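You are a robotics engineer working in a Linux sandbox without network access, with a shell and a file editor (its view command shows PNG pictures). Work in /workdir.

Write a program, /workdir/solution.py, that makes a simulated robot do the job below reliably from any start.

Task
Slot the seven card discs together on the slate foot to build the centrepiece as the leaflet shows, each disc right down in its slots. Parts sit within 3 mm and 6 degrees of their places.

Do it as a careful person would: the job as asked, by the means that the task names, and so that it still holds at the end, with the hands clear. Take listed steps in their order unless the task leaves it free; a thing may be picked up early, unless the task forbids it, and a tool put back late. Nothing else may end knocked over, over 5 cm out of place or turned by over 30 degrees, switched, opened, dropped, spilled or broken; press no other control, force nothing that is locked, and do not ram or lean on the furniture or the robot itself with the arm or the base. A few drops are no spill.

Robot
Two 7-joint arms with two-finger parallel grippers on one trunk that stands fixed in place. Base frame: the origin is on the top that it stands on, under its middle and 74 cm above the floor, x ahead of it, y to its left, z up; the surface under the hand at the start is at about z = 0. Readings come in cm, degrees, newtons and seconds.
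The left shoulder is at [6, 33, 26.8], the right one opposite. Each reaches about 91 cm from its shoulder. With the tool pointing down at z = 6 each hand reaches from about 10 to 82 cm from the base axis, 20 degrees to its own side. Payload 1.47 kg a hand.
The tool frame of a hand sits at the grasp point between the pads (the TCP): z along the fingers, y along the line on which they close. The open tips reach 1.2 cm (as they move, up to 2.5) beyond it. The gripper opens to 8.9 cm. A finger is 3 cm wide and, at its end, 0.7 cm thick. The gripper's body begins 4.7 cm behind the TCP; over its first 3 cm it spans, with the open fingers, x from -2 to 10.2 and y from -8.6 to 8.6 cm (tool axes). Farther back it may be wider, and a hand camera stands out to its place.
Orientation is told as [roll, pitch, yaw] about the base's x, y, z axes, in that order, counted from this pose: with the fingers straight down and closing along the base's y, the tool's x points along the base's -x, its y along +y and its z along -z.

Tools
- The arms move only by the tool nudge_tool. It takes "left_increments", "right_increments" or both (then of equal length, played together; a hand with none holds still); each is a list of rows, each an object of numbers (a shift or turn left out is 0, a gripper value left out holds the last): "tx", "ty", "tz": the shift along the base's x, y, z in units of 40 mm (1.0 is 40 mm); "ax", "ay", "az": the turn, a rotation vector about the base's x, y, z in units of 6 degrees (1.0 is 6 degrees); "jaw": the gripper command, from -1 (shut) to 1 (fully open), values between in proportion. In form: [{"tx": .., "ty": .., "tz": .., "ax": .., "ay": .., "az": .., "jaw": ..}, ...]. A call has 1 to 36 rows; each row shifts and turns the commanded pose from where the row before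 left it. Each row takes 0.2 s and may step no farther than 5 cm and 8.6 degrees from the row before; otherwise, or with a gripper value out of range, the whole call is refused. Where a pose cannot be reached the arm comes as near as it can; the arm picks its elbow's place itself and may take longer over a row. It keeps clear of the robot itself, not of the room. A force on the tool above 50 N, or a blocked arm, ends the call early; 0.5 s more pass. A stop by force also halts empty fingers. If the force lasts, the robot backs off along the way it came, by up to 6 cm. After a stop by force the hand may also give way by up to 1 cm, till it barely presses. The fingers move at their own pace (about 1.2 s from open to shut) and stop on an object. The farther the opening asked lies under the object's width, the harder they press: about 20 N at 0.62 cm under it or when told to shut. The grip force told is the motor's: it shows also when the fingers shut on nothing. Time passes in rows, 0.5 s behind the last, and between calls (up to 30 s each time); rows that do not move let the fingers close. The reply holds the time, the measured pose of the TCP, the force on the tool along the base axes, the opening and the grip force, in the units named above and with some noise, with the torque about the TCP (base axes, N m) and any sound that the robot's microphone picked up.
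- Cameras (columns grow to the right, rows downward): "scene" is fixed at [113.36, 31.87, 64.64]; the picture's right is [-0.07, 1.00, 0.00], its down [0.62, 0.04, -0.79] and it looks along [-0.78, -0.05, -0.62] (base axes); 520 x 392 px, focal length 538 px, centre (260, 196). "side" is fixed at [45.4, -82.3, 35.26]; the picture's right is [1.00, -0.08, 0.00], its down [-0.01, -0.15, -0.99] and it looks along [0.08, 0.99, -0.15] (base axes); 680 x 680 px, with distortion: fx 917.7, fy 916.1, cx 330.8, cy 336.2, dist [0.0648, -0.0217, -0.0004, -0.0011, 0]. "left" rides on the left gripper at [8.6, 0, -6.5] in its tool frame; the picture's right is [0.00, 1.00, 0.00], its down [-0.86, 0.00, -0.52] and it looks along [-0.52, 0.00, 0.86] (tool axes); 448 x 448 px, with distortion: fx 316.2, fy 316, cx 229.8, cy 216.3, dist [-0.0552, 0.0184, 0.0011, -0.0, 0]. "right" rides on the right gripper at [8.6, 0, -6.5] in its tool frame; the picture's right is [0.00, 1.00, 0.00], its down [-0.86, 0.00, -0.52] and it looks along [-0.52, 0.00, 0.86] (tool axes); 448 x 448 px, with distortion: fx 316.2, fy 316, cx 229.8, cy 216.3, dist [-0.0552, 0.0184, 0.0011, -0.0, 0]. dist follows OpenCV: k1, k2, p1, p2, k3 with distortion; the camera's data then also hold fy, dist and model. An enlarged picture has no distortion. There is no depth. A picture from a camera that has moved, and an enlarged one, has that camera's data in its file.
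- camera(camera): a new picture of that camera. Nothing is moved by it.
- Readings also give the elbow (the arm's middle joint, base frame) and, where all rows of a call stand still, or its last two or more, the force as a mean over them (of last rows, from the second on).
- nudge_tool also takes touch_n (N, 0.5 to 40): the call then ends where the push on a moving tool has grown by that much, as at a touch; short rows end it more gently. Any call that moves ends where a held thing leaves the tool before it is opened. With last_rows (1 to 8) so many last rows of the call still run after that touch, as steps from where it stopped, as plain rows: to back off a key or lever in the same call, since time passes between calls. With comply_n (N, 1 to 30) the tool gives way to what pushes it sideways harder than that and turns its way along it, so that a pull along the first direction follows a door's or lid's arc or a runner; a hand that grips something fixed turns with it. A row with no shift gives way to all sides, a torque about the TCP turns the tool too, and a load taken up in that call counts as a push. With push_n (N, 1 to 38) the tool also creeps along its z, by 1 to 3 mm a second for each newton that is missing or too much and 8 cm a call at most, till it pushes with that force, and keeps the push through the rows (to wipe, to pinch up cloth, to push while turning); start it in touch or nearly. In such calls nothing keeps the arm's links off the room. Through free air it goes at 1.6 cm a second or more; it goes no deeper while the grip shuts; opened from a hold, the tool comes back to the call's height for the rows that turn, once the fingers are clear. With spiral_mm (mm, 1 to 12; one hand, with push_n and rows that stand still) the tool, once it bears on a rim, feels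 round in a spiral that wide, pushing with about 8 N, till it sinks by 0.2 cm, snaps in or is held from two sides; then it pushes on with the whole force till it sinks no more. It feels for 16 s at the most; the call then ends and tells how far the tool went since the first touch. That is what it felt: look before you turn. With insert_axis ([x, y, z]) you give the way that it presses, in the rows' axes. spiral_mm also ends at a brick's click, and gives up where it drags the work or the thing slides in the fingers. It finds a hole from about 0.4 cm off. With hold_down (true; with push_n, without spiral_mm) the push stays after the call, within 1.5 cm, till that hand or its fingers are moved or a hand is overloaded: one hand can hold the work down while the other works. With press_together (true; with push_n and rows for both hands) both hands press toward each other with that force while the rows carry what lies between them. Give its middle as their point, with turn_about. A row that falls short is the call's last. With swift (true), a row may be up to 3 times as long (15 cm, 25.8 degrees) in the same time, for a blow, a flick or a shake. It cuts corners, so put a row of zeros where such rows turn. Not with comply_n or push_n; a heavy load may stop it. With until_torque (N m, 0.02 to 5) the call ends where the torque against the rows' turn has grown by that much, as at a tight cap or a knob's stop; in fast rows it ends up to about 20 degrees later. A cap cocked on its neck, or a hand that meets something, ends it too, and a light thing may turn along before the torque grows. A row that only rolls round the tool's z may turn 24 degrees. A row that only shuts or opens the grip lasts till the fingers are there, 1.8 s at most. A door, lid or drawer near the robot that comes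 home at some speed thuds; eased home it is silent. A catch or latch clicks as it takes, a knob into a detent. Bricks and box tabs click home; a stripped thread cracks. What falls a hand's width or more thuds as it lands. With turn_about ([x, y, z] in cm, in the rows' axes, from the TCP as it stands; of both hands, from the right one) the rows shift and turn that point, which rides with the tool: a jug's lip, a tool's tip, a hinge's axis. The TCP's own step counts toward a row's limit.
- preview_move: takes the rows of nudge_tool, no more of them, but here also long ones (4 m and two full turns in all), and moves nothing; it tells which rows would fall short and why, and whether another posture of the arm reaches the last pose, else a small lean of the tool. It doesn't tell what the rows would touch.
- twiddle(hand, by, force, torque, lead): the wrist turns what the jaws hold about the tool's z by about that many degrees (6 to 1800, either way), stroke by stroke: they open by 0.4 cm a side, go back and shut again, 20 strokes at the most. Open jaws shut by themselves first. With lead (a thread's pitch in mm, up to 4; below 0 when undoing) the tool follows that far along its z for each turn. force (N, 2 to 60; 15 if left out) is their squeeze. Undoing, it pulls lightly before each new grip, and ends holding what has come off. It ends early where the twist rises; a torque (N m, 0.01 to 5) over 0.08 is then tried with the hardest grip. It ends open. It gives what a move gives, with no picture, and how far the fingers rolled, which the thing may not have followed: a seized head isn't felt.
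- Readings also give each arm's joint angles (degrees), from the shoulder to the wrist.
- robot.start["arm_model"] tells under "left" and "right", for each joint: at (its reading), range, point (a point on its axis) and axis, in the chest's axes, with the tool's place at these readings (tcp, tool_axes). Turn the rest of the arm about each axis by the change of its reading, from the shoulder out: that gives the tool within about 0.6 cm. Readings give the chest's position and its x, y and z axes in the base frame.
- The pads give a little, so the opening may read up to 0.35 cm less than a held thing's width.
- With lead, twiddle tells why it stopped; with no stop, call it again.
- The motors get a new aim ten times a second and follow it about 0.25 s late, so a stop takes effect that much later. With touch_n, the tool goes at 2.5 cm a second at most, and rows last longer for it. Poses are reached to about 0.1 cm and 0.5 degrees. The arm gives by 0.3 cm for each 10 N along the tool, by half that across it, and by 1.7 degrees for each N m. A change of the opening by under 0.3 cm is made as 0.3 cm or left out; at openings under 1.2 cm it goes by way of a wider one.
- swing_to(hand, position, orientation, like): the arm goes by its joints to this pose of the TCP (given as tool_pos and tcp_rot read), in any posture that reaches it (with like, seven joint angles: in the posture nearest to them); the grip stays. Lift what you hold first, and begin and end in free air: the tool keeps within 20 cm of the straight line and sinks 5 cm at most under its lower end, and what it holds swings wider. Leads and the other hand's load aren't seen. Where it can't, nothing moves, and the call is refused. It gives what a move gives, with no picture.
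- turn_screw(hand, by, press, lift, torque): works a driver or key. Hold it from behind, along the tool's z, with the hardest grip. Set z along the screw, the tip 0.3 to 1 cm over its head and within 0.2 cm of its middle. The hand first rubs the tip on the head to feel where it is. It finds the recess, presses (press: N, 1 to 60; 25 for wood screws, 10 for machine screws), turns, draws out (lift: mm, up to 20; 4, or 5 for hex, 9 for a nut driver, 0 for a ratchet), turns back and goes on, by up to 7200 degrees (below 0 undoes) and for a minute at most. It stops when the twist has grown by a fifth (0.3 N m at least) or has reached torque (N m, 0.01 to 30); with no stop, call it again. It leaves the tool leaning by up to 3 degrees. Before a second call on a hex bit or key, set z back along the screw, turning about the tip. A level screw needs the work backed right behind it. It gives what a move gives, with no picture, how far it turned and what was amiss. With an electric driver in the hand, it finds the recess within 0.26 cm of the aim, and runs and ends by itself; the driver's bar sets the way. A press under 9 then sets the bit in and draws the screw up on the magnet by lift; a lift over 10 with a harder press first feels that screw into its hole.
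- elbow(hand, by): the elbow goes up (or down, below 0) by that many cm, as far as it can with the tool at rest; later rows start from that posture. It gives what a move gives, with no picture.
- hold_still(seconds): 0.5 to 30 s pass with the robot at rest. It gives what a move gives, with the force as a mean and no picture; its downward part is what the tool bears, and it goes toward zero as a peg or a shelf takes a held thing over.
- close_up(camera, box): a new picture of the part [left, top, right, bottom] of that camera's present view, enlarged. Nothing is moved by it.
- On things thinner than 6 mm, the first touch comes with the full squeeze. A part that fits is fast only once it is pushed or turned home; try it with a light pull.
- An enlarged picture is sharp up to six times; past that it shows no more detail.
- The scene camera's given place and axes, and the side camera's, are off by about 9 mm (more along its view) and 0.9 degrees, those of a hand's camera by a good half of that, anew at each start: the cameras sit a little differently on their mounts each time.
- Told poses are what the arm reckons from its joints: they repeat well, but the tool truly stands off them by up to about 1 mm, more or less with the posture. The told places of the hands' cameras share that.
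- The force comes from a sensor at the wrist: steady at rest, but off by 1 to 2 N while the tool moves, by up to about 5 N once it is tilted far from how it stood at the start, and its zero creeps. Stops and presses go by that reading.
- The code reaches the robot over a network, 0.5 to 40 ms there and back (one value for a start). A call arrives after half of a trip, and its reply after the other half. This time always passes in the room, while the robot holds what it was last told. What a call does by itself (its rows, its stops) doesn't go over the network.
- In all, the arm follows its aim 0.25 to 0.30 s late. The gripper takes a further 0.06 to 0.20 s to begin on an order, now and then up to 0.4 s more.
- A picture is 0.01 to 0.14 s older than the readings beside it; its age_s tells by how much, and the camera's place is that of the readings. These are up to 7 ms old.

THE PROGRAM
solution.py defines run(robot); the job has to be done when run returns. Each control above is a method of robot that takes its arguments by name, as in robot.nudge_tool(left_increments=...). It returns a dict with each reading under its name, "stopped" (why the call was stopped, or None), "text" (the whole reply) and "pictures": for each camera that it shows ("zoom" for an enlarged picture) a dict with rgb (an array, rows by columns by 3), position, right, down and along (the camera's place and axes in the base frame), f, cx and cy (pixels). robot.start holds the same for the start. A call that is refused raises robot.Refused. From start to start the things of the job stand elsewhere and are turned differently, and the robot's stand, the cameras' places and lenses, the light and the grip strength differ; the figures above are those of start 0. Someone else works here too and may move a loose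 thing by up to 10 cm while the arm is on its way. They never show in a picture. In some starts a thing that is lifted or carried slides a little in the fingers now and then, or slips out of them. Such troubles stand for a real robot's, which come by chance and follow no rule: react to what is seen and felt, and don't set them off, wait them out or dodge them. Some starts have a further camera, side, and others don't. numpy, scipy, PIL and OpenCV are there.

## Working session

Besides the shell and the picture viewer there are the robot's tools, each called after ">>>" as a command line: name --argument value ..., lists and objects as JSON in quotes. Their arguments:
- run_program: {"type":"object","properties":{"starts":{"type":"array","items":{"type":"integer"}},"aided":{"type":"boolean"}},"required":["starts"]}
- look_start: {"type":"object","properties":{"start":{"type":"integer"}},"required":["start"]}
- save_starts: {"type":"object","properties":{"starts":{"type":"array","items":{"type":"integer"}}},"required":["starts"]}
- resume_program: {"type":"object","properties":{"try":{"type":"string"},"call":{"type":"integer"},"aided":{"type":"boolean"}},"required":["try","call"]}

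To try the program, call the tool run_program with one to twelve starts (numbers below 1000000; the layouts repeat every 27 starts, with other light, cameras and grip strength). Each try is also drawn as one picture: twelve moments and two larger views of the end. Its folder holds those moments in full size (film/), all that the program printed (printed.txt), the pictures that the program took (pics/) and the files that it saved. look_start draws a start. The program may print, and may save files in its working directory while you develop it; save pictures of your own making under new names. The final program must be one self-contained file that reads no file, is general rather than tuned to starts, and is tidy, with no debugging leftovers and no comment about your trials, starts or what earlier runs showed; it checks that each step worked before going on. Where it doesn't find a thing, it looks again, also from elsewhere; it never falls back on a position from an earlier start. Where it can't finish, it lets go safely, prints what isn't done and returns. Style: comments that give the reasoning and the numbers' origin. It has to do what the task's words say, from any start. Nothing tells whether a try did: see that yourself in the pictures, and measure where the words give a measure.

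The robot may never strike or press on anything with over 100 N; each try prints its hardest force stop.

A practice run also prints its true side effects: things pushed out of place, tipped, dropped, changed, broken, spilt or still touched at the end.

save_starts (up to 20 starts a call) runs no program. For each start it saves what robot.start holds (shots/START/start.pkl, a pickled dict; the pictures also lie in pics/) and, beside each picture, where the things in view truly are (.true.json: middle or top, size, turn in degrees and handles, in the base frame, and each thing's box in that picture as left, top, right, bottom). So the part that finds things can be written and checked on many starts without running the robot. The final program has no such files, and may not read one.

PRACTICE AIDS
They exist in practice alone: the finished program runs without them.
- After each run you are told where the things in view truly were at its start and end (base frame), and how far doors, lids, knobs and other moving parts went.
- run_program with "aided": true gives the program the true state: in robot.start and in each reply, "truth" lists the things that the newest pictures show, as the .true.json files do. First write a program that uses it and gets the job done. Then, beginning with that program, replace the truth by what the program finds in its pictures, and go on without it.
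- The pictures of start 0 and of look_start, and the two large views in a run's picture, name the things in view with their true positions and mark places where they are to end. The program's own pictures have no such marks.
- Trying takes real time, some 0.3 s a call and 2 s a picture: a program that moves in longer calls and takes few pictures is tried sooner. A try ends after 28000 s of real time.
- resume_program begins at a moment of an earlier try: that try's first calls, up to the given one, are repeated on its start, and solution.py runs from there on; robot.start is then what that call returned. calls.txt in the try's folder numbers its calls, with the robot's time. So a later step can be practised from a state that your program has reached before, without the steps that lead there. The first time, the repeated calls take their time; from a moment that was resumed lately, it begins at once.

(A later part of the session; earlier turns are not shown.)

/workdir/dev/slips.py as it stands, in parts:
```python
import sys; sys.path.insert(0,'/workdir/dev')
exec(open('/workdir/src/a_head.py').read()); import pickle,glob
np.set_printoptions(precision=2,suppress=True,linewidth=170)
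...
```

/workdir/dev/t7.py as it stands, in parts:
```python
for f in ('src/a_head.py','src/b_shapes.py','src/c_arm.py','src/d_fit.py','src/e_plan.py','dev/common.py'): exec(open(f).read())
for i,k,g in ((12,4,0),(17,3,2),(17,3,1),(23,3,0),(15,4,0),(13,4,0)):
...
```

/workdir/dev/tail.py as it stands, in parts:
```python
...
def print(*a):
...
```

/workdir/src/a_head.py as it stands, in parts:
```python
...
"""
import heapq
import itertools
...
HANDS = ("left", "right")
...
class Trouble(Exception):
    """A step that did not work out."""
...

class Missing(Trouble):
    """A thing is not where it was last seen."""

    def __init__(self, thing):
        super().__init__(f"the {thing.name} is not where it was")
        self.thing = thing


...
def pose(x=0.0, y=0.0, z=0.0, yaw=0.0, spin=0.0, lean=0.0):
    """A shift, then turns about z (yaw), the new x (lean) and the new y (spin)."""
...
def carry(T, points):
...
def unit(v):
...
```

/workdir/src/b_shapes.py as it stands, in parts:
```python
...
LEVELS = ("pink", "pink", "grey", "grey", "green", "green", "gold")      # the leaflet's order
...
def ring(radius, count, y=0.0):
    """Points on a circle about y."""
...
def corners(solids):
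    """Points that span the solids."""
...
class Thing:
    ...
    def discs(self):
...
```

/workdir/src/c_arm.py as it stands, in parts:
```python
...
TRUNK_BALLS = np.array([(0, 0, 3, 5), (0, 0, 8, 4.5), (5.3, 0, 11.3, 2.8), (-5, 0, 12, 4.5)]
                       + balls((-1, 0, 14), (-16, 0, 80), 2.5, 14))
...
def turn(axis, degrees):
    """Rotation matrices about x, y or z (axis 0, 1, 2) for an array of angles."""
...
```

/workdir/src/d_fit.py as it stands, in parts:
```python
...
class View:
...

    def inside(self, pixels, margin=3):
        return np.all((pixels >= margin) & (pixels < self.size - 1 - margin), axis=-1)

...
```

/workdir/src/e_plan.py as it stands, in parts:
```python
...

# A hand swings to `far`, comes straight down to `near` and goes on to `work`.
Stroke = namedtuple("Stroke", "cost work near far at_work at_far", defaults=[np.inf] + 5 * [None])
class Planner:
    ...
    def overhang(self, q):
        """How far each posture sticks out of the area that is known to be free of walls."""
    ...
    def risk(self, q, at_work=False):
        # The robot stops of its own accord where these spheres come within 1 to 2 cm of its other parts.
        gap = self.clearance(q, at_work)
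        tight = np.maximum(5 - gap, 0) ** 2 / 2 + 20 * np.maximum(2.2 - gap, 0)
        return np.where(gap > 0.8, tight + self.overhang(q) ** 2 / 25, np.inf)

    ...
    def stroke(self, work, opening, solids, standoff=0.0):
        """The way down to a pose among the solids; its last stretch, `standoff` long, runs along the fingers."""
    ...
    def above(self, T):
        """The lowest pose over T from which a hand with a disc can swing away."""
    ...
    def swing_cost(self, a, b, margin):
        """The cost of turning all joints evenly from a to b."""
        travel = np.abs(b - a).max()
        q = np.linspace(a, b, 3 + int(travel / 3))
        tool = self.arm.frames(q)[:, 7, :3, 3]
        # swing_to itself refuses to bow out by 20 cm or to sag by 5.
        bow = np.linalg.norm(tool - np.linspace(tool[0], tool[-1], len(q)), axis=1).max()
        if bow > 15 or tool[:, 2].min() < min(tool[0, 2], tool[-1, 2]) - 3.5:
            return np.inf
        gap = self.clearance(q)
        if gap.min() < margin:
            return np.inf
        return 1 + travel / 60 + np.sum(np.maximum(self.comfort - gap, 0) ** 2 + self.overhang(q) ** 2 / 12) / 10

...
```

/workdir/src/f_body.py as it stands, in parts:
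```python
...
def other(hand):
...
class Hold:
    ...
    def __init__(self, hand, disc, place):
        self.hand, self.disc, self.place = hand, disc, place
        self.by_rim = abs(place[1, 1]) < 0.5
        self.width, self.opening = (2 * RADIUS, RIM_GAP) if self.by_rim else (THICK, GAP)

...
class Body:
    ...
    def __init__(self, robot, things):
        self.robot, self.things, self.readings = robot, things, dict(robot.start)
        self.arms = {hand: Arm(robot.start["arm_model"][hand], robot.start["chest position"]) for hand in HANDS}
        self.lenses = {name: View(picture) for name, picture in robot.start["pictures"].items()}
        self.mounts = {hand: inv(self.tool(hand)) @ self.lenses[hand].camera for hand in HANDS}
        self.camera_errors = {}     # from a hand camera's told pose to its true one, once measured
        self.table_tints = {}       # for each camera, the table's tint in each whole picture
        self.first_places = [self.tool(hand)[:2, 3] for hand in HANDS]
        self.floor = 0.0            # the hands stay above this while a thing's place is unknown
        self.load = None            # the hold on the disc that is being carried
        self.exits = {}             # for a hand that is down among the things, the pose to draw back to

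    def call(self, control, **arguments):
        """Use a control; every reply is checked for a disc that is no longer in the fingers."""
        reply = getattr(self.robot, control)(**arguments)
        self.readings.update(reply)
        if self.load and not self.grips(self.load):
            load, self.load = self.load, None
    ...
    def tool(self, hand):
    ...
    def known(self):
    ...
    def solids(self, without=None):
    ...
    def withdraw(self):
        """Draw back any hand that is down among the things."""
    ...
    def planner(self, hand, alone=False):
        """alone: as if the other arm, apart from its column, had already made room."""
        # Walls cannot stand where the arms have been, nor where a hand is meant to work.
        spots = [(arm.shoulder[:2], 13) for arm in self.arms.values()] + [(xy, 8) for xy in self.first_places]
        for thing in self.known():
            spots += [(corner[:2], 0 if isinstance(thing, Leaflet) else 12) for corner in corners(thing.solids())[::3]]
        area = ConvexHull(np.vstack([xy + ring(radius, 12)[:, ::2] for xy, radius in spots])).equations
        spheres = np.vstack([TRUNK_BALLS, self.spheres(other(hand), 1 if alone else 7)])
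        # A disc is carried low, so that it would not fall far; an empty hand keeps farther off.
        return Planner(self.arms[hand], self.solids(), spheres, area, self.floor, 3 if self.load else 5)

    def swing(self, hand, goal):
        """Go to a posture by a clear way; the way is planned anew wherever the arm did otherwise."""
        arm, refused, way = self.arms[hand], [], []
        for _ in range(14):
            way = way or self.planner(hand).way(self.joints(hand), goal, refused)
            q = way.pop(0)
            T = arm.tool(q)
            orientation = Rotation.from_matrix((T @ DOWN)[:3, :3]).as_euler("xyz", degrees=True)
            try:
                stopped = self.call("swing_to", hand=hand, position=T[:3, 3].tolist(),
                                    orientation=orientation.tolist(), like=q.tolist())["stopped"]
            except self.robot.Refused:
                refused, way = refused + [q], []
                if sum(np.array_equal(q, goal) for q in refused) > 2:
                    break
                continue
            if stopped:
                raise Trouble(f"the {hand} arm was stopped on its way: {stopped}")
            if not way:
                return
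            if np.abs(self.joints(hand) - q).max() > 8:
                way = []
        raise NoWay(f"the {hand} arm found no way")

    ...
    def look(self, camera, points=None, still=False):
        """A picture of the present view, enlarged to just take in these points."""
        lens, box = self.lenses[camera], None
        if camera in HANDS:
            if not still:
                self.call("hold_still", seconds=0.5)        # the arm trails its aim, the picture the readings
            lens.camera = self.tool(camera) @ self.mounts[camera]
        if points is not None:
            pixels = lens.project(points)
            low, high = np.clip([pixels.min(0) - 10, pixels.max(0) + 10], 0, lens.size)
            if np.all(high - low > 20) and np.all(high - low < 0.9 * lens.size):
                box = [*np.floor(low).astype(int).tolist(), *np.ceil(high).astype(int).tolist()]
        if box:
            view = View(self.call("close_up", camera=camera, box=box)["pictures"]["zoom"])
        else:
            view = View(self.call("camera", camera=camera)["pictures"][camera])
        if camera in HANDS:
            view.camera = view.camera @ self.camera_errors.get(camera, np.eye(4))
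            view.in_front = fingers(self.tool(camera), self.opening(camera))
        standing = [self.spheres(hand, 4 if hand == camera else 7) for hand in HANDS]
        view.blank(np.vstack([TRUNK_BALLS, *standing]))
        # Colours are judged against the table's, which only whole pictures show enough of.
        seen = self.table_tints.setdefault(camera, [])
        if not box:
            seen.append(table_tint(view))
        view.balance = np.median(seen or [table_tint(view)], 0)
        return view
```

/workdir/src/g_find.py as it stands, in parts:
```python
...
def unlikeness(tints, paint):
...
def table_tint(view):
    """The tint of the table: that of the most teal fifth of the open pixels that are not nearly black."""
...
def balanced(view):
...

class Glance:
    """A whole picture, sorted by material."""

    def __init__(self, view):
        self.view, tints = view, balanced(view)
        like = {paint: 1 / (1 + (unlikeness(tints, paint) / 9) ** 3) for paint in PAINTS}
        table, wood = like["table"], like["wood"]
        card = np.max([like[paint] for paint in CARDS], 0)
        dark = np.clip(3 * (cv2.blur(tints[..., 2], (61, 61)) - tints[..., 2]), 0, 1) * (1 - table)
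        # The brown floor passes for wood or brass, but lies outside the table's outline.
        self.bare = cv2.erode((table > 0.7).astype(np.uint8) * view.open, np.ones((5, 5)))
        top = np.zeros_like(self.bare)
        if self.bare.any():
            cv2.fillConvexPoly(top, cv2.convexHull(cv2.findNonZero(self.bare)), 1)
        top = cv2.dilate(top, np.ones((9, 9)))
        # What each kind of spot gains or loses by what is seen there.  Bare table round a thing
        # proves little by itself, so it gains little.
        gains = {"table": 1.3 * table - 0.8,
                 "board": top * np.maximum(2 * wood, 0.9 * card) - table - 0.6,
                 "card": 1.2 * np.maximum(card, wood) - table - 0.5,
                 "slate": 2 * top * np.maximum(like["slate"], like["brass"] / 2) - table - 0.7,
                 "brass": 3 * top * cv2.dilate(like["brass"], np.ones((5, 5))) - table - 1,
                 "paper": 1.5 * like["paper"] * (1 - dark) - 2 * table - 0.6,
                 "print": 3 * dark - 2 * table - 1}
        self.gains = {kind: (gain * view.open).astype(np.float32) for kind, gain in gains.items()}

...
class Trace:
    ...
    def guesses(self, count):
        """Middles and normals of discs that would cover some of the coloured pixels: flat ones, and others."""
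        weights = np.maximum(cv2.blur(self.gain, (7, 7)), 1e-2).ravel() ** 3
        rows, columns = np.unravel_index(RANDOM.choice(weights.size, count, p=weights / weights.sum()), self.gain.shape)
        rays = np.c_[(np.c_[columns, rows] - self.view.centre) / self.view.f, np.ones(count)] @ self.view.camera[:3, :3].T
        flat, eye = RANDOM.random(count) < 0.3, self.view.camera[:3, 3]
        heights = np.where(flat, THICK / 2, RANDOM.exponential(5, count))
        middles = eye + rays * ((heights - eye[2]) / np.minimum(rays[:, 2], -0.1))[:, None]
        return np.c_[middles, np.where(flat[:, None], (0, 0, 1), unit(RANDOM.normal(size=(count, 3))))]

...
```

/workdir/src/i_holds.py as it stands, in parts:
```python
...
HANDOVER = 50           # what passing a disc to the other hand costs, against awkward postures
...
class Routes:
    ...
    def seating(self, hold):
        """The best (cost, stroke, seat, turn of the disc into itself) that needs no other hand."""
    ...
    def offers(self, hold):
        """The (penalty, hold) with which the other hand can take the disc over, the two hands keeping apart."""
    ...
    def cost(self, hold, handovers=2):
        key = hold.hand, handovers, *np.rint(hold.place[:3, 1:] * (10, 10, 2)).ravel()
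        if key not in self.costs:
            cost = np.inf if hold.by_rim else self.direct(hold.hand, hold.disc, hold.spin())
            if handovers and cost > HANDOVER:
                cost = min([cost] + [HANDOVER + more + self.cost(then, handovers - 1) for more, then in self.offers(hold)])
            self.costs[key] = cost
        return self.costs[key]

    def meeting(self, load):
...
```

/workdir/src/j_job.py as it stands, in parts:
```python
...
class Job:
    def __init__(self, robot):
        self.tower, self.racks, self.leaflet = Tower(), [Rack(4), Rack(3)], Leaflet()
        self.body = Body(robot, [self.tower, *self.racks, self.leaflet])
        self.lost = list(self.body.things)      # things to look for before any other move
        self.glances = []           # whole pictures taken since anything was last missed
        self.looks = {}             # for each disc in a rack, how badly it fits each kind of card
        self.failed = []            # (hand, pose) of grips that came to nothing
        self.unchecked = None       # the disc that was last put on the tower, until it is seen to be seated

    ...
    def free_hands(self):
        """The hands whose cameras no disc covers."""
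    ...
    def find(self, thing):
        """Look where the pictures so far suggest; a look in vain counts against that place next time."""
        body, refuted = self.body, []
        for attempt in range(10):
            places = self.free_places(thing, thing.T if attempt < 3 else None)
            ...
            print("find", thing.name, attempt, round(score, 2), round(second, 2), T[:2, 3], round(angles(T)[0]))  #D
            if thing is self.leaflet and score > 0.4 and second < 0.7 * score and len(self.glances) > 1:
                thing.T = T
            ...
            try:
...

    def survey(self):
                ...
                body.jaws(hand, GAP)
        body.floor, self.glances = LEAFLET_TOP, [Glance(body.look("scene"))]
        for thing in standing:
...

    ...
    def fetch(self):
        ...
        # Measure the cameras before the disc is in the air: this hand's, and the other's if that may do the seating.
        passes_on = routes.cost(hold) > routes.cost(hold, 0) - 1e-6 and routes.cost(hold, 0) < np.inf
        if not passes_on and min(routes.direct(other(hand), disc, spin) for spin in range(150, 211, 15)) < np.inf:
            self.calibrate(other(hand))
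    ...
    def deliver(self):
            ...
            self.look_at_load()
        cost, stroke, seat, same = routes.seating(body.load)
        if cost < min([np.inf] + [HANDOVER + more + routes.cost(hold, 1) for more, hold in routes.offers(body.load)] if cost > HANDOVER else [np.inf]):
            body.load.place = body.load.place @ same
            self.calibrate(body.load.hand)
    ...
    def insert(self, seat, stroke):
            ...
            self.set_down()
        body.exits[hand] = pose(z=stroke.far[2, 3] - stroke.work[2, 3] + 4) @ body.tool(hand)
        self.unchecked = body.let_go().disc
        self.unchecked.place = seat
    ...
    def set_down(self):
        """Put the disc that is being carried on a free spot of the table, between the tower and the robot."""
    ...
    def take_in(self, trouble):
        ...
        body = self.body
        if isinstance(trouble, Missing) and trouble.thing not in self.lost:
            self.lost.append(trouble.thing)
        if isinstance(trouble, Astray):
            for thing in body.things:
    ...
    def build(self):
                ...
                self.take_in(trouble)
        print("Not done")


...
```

View /workdir/view/m.jpg

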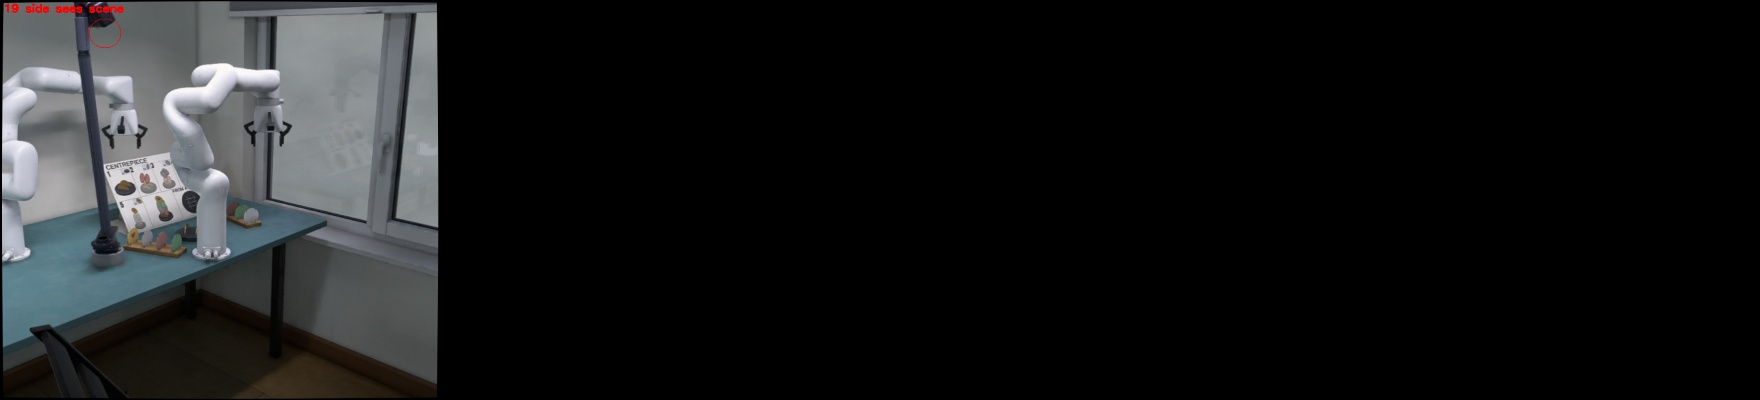

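```bash
cd /workdir; python3 - <<'E'
import re
def sub(f,a,b,c=1):
    s=open(f).read(); assert s.count(a)>=1,(f,a); open(f,'w').write(s.replace(a,b,c))
f='src/f_body.py'
sub(f,'''        self.first_places = [self.tool(hand)[:2, 3] for hand in HANDS]
''','')
sub(f,'''        self.exits = {}             # for a hand that is down among the things, the pose to draw back to
''','''        self.exits = {}             # for a hand that is down among the things, the pose to draw back to
        arms = np.vstack([self.spheres(hand) for hand in HANDS])
        # No wall stands where the arms are, nor where their shoulders turn.
        self.free = hull(circles(np.vstack([arms, *((*arm.shoulder, 13) for arm in self.arms.values())])))
        cameras = [(*lens.camera[:3, 3], 4) for lens in self.lenses.values()]
        self.fixtures = np.vstack([TRUNK_BALLS, *(ball for ball in cameras if cdist([ball[:3]], arms[:, :3]).min() > 13)])
''')
sub(f,'''        # Walls cannot stand where the arms have been, nor where a hand is meant to work.
        spots = [(arm.shoulder[:2], 13) for arm in self.arms.values()] + [(xy, 8) for xy in self.first_places]
        for thing in self.known():
            spots += [(corner[:2], 0 if isinstance(thing, Leaflet) else 12) for corner in corners(thing.solids())[::3]]
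        area = ConvexHull(np.vstack([xy + ring(radius, 12)[:, ::2] for xy, radius in spots])).equations
        spheres = np.vstack([TRUNK_BALLS, self.spheres(other(hand), 1 if alone else 7)])
''','''        # Nor does a wall stand where a hand is meant to work, or where the leaflet's reader would sit.
        spots = [(*carry(thing.T, (0, -80, 0)), 20) if isinstance(thing, Leaflet) else (*where[:3, 3], 14)
                 for thing in self.known() for where, _ in thing.solids()]
        area = ConvexHull(np.vstack([self.free, circles(spots)])).equations
        spheres = np.vstack([self.fixtures, self.spheres(other(hand), 1 if alone else 7)])
''')
sub(f,'''        view.balance = np.median(seen or [table_tint(view)], 0)
''','''        view.balance = np.median(seen or [table_tint(view)], 0)
        if not box:
            self.free = hull(np.vstack([self.free, table_spots(view)]))
''')
sub(f,'''            if stopped:
                raise Trouble(f"the {hand} arm was stopped on its way: {stopped}")
''','''            if stopped:
                raise Bump(f"the {hand} arm was stopped on its way: {stopped}")
''')
f='src/a_head.py'
sub(f,'''class Missing(Trouble):''','''class Bump(Trouble):
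    """An arm has met something where the way should have been clear."""


class Missing(Trouble):''')
f='src/e_plan.py'
sub(f,'''# A hand swings to `far`''','''def circles(spheres):
    """Points round the outlines of spheres as seen from above."""
    spheres = np.reshape(spheres, (-1, 1, 4))
    return np.reshape(spheres[..., :2] + spheres[..., 3:] * ring(1, 12)[:, ::2], (-1, 2))


def hull(points):
    return points[ConvexHull(points).vertices]


# A hand swings to `far`''')
sub(f,'tight + self.overhang(q) ** 2 / 25','tight + self.overhang(q) ** 2 / 2')
sub(f,'+ self.overhang(q) ** 2 / 12) / 10','+ self.overhang(q) ** 2) / 10')
f='src/g_find.py'
sub(f,'''class Glance:''','''def bare_table(view):
    """The mask of the pixels that surely show the table: the sky in the window is of its hue, but brighter."""
    tints = balanced(view)
    bare = (unlikeness(tints, "table") < 6.8) & (tints[..., 2] < 0.45)
    return cv2.erode(bare.astype(np.uint8) * view.open, np.ones((7, 7)))


def table_spots(view):
    """Places where a picture shows the table, drawn 6% towards the camera to allow for its errors."""
    rays, eye = view.rays(np.argwhere(cv2.erode(bare_table(view), np.ones((3, 3))))[::7, ::-1]), view.camera[:3, 3]
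    rays = rays[rays[:, 2] < -0.3]
    return (eye - 0.94 * rays * eye[2] / rays[:, 2:])[:, :2]


class Glance:''')
sub(f,'''        self.bare = cv2.erode((table > 0.7).astype(np.uint8) * view.open, np.ones((5, 5)))
        top = np.zeros_like(self.bare)
        if self.bare.any():
            cv2.fillConvexPoly(top, cv2.convexHull(cv2.findNonZero(self.bare)), 1)
''','''        top = cv2.erode((table > 0.7).astype(np.uint8) * view.open, np.ones((5, 5)))
        if top.any():
            cv2.fillConvexPoly(top, cv2.convexHull(cv2.findNonZero(top)), 1)
''')
sub(f,'''        rays = np.c_[(np.c_[columns, rows] - self.view.centre) / self.view.f, np.ones(count)] @ self.view.camera[:3, :3].T
        flat, eye''','''        rays = self.view.rays(np.c_[columns, rows])
        flat, eye''')
f='src/d_fit.py'
sub(f,'''    def inside(self''','''    def rays(self, pixels):
        return unit(np.c_[(pixels + 0.5 - self.centre) / self.f, np.ones(len(pixels))] @ self.camera[:3, :3].T)

    def inside(self''')
f='src/j_job.py'
sub(f,'[self.tower, *self.racks, self.leaflet])','[self.tower, self.leaflet, *self.racks])')
sub(f,'''[Glance(body.look("scene"))]''','''[Glance(body.look(camera, still=True)) for camera in ("scene", *self.free_hands())]''')
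sub(f,''' and len(self.glances) > 1:''',':')
sub(f,'''        body.exits[hand] = pose(z=stroke.far[2, 3] - stroke.work[2, 3] + 4) @ body.tool(hand)
''','')
sub(f,'''        if isinstance(trouble, Missing) and trouble.thing not in self.lost:
            self.lost.append(trouble.thing)
''','''        # Only the leaflet stands tall enough to be in a swing's way, if it has been moved.
        thing = self.leaflet if isinstance(trouble, Bump) else trouble.thing if isinstance(trouble, Missing) else None
        if thing and thing not in self.lost:
            self.lost.append(thing)
''')
sub(f,'''        print("Not done")
''','''        self.give_up()

    def give_up(self):
        """Put down whatever is in the fingers, and say what is left to do."""
        with contextlib.suppress(Trouble):
            self.body.withdraw()
            if self.body.load:
                self.set_down()
        left = LEVELS[len(self.tower.discs()) - bool(self.unchecked):]
        print("Not done: these discs are not in their slots:", ", ".join(left))
''')
sub('src/a_head.py','import heapq','import contextlib\nimport heapq')
sub(f,'''        passes_on = routes.cost(hold) > routes.cost(hold, 0) - 1e-6 and routes.cost(hold, 0) < np.inf
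        if not passes_on and min(''','''        if routes.passes_on(hold) and min(''')
sub(f,'''        cost, stroke, seat, same = routes.seating(body.load)
        if cost < min([np.inf] + [HANDOVER + more + routes.cost(hold, 1) for more, hold in routes.offers(body.load)] if cost > HANDOVER else [np.inf]):
''','''        cost, stroke, seat, same = routes.seating(body.load)
        if cost < HANDOVER or cost < routes.indirect(body.load):
''')
f='src/i_holds.py'
sub(f,'''            if handovers and cost > HANDOVER:
                cost = min([cost] + [HANDOVER + more + self.cost(then, handovers - 1) for more, then in self.offers(hold)])
            self.costs[key] = cost
        return self.costs[key]
''','''            self.costs[key] = min(cost, self.indirect(hold, handovers)) if handovers and cost > HANDOVER else cost
        return self.costs[key]

    def indirect(self, hold, handovers=2):
        """The cost of the best route that begins with a handover."""
        return HANDOVER + min((more + self.cost(then, handovers - 1) for more, then in self.offers(hold)), default=np.inf)

    def passes_on(self, hold):
        return self.cost(hold) < self.cost(hold, 0)
''')
E
sh dev/mk.sh; cat dev/mk.sh; python3 -c "import solution"
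```

```text
cd /workdir; cat src/*.py dev/tail.py > solution.py && python3 -c "import solution"
```

>>> run_program --starts '[3]' --aided true

```text
start 3: the program ran to its end; ended at 38 s after 22 calls; force stops 0; side effects: none; picture: runs/019_start3/film.png
truly, at the start (base frame, cm): slate foot middle [45.7, 20.3, 2.8], turned 30.0 degrees; slotted disc middle [29.8, 9.4, 4.2], turned 65.0 degrees; slotted disc middle [61.6, 34.2, 4.2], turned 27.0 degrees; slotted disc middle [24.8, 11.7, 4.2], turned 65.0 degrees; slotted disc middle [66.5, 24.4, 4.2], turned 27.0 degrees; slotted disc middle [34.8, 7.0, 4.2], turned 65.0 degrees; slotted disc middle [64.0, 29.3, 4.2], turned 27.0 degrees; slotted disc middle [19.9, 14.0, 4.2], turned 65.0 degrees; leaflet middle [34.6, 47.2, 13.3], turned 46.0 degrees; disc rack middle [27.4, 10.6, 0.8], turned 65.0 degrees; disc rack middle [64.1, 29.4, 0.8], turned 27.0 degrees
truly, at the end (base frame, cm): slate foot middle [45.7, 20.3, 2.8], turned 30.0 degrees; slotted disc middle [29.8, 9.4, 4.2], turned 65.0 degrees; slotted disc middle [61.6, 34.2, 4.2], turned 27.0 degrees; slotted disc middle [24.8, 11.7, 4.2], turned 65.0 degrees; slotted disc middle [66.5, 24.4, 4.2], turned 27.0 degrees; slotted disc middle [34.8, 7.0, 4.2], turned 65.0 degrees; slotted disc middle [64.0, 29.3, 4.2], turned 27.0 degrees; slotted disc middle [19.9, 14.0, 4.2], turned 65.0 degrees; disc rack middle [64.1, 29.4, 0.8], turned 27.0 degrees; disc rack middle [27.4, 10.6, 0.8], turned 65.0 degrees; leaflet middle [34.6, 47.2, 13.3], turned 46.0 degrees
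Traceback (most recent call last):
  File "solution.py", line 2153, in run
    _run(rec)
    ~~~~^^^^^
  File "solution.py", line 2093, in run
    Job(robot).build()
    ~~~~~~~~~~~~~~~~^^
  File "solution.py", line 2073, in build
    while self.step():
          ~~~~~~~~~^^
  File "solution.py", line 2052, in step
    self.fetch()
    ~~~~~~~~~~^^
  File "solution.py", line 1847, in fetch
    thing, hold, stroke = self.choose(routes)
                          ~~~~~~~~~~~^^^^^^^^
  File "solution.py", line 1833, in choose
    print("choose", round(best, 1), choice[0].name, choice[1].hand, "rim" * choice[1].by_rim, "tilt", round(tilt(choice[2].work)), "route", round(routes.cost(choice[1]), 1))  #D
                                                                    ~~~~~~^~~~~~~~~~~~~~~~~~
TypeError: can't multiply sequence by non-int of type 'numpy.bool'

calls 22 cpu 14
```

```bash
cd /workdir; sed -i 's/self.by_rim = abs(place\[1, 1\]) < 0.5/self.by_rim = bool(abs(place[1, 1]) < 0.5)/' src/f_body.py; sh dev/mk.sh; cat runs/019_start3/full.txt | head -30
```

```text
find foot 0 1.78 0.12 [46.  19.5] 35
   seen 1.1 [46.  19.5] 30
[0] locate foot [45.92 19.76  0.46] [30.7  0.   0. ] support [0.96] 508 
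   parts [0.97, 0.96]
find leaflet 0 1.17 0.31 [34.5 47. ] 48
find rack for 4 0 0.77 0.55 [28.   9.5] 65
   seen 0.51 [28.5  9.5] 68
[1] locate rack for 4 [27.14 10.07  0.53] [65.2  0.   0. ] support [0.89] 1107 
   parts [0.92, 0.82, 0.85, 0.9, 0.95]
   card [ 0.23  0.37 -0.42] [86, 34, 17, 25] [108, 108, 203, 175]
   card [ 0.65  0.13 -0.78] [7, 57, 162, 54] [250, 250, 144, 178]
   card [ 0.38  0.23 -0.5 ] [30, 16, 48, 26] [265, 265, 163, 193]
   card [ 0.4   0.64 -0.47] [139, 102, 85, 6] [158, 158, 205, 217]
find rack for 3 0 1.7 0.2 [65.  28.5] 25
   seen 0.68 [63.5 30. ] 22
[2] locate rack for 3 [63.63 29.34  0.53] [26.4  0.   0. ] support [0.76] 914 
   parts [0.33, 0.86, 0.87, 0.89]
   card [ 0.29  0.06 -0.05] [39, 1, 40, 51] [244, 244, 148, 181]
   card [ 0.04  0.29 -0.07] [141, 47, 0, 60] [112, 112, 207, 187]
   card [ 0.58  0.07 -0.16] [0, 30, 129, 47] [247, 247, 171, 200]
===== pink 38.1
Traceback (most recent call last):
  File "solution.py", line 2153, in run
    _run(rec)
    ~~~~^^^^^
  File "solution.py", line 2093, in run
    Job(robot).build()
    ~~~~~~~~~~~~~~~~^^
  File "solution.py", line 2073, in build
    while self.step():
```

>>> run_program --starts '[3]' --aided true

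```text
start 3: the program ran to its end; ended at 1021 s after 735 calls; force stops 0; side effects: none; picture: runs/020_start3/film.png
truly, at the start (base frame, cm): slate foot middle [45.7, 20.3, 2.8], turned 30.0 degrees; slotted disc middle [29.8, 9.4, 4.2], turned 65.0 degrees; slotted disc middle [61.6, 34.2, 4.2], turned 27.0 degrees; slotted disc middle [24.8, 11.7, 4.2], turned 65.0 degrees; slotted disc middle [66.5, 24.4, 4.2], turned 27.0 degrees; slotted disc middle [34.8, 7.0, 4.2], turned 65.0 degrees; slotted disc middle [64.0, 29.3, 4.2], turned 27.0 degrees; slotted disc middle [19.9, 14.0, 4.2], turned 65.0 degrees; leaflet middle [34.6, 47.2, 13.3], turned 46.0 degrees; disc rack middle [27.4, 10.6, 0.8], turned 65.0 degrees; disc rack middle [64.1, 29.4, 0.8], turned 27.0 degrees
truly, at the end (base frame, cm): slate foot middle [45.5, 20.6, 2.8], turned 32.0 degrees; slotted disc middle [43.8, 19.5, 5.6], turned 122.0 degrees; slotted disc middle [47.1, 21.7, 5.6], turned -58.0 degrees; slotted disc middle [46.5, 18.9, 9.2], turned 32.0 degrees; slotted disc middle [44.4, 22.3, 9.2], turned 32.0 degrees; slotted disc middle [47.1, 21.7, 12.8], turned -58.0 degrees; slotted disc middle [43.7, 19.5, 12.8], turned 123.0 degrees; slotted disc middle [45.5, 20.6, 16.8], turned -147.0 degrees; disc rack middle [64.0, 29.6, 0.8], turned 27.0 degrees; disc rack middle [28.0, 10.3, 0.8], turned 65.0 degrees; leaflet middle [34.6, 47.2, 13.3], turned 46.0 degrees
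Setback: a pink disc has slipped out of the fingers
DEV at call 117 149.7
Setback: a pink disc was set down
DEV at call 237 306.2
Setback: a pink disc was set down
DEV at call 330 415.6
Setback: a pink disc has slipped out of the fingers
DEV at call 358 463.6
Setback: the right arm was stopped on its way: stopped (right hand): the held thing left the tool; the commanded pose is now the measured one
DEV at call 359 464.9
Setback: a pink disc has slipped out of the fingers
DEV at call 391 520.8
Setback: a pink disc has slipped out of the fingers
DEV at call 422 566.1
Setback: a pink disc has slipped out of the fingers
DEV at call 446 604.1
Setback: a pink disc has slipped out of the fingers
DEV at call 475 648.5
Setback: the foot is not where it was
DEV at call 564 778.5
DONE 1021.0
calls 735 cpu 155
```

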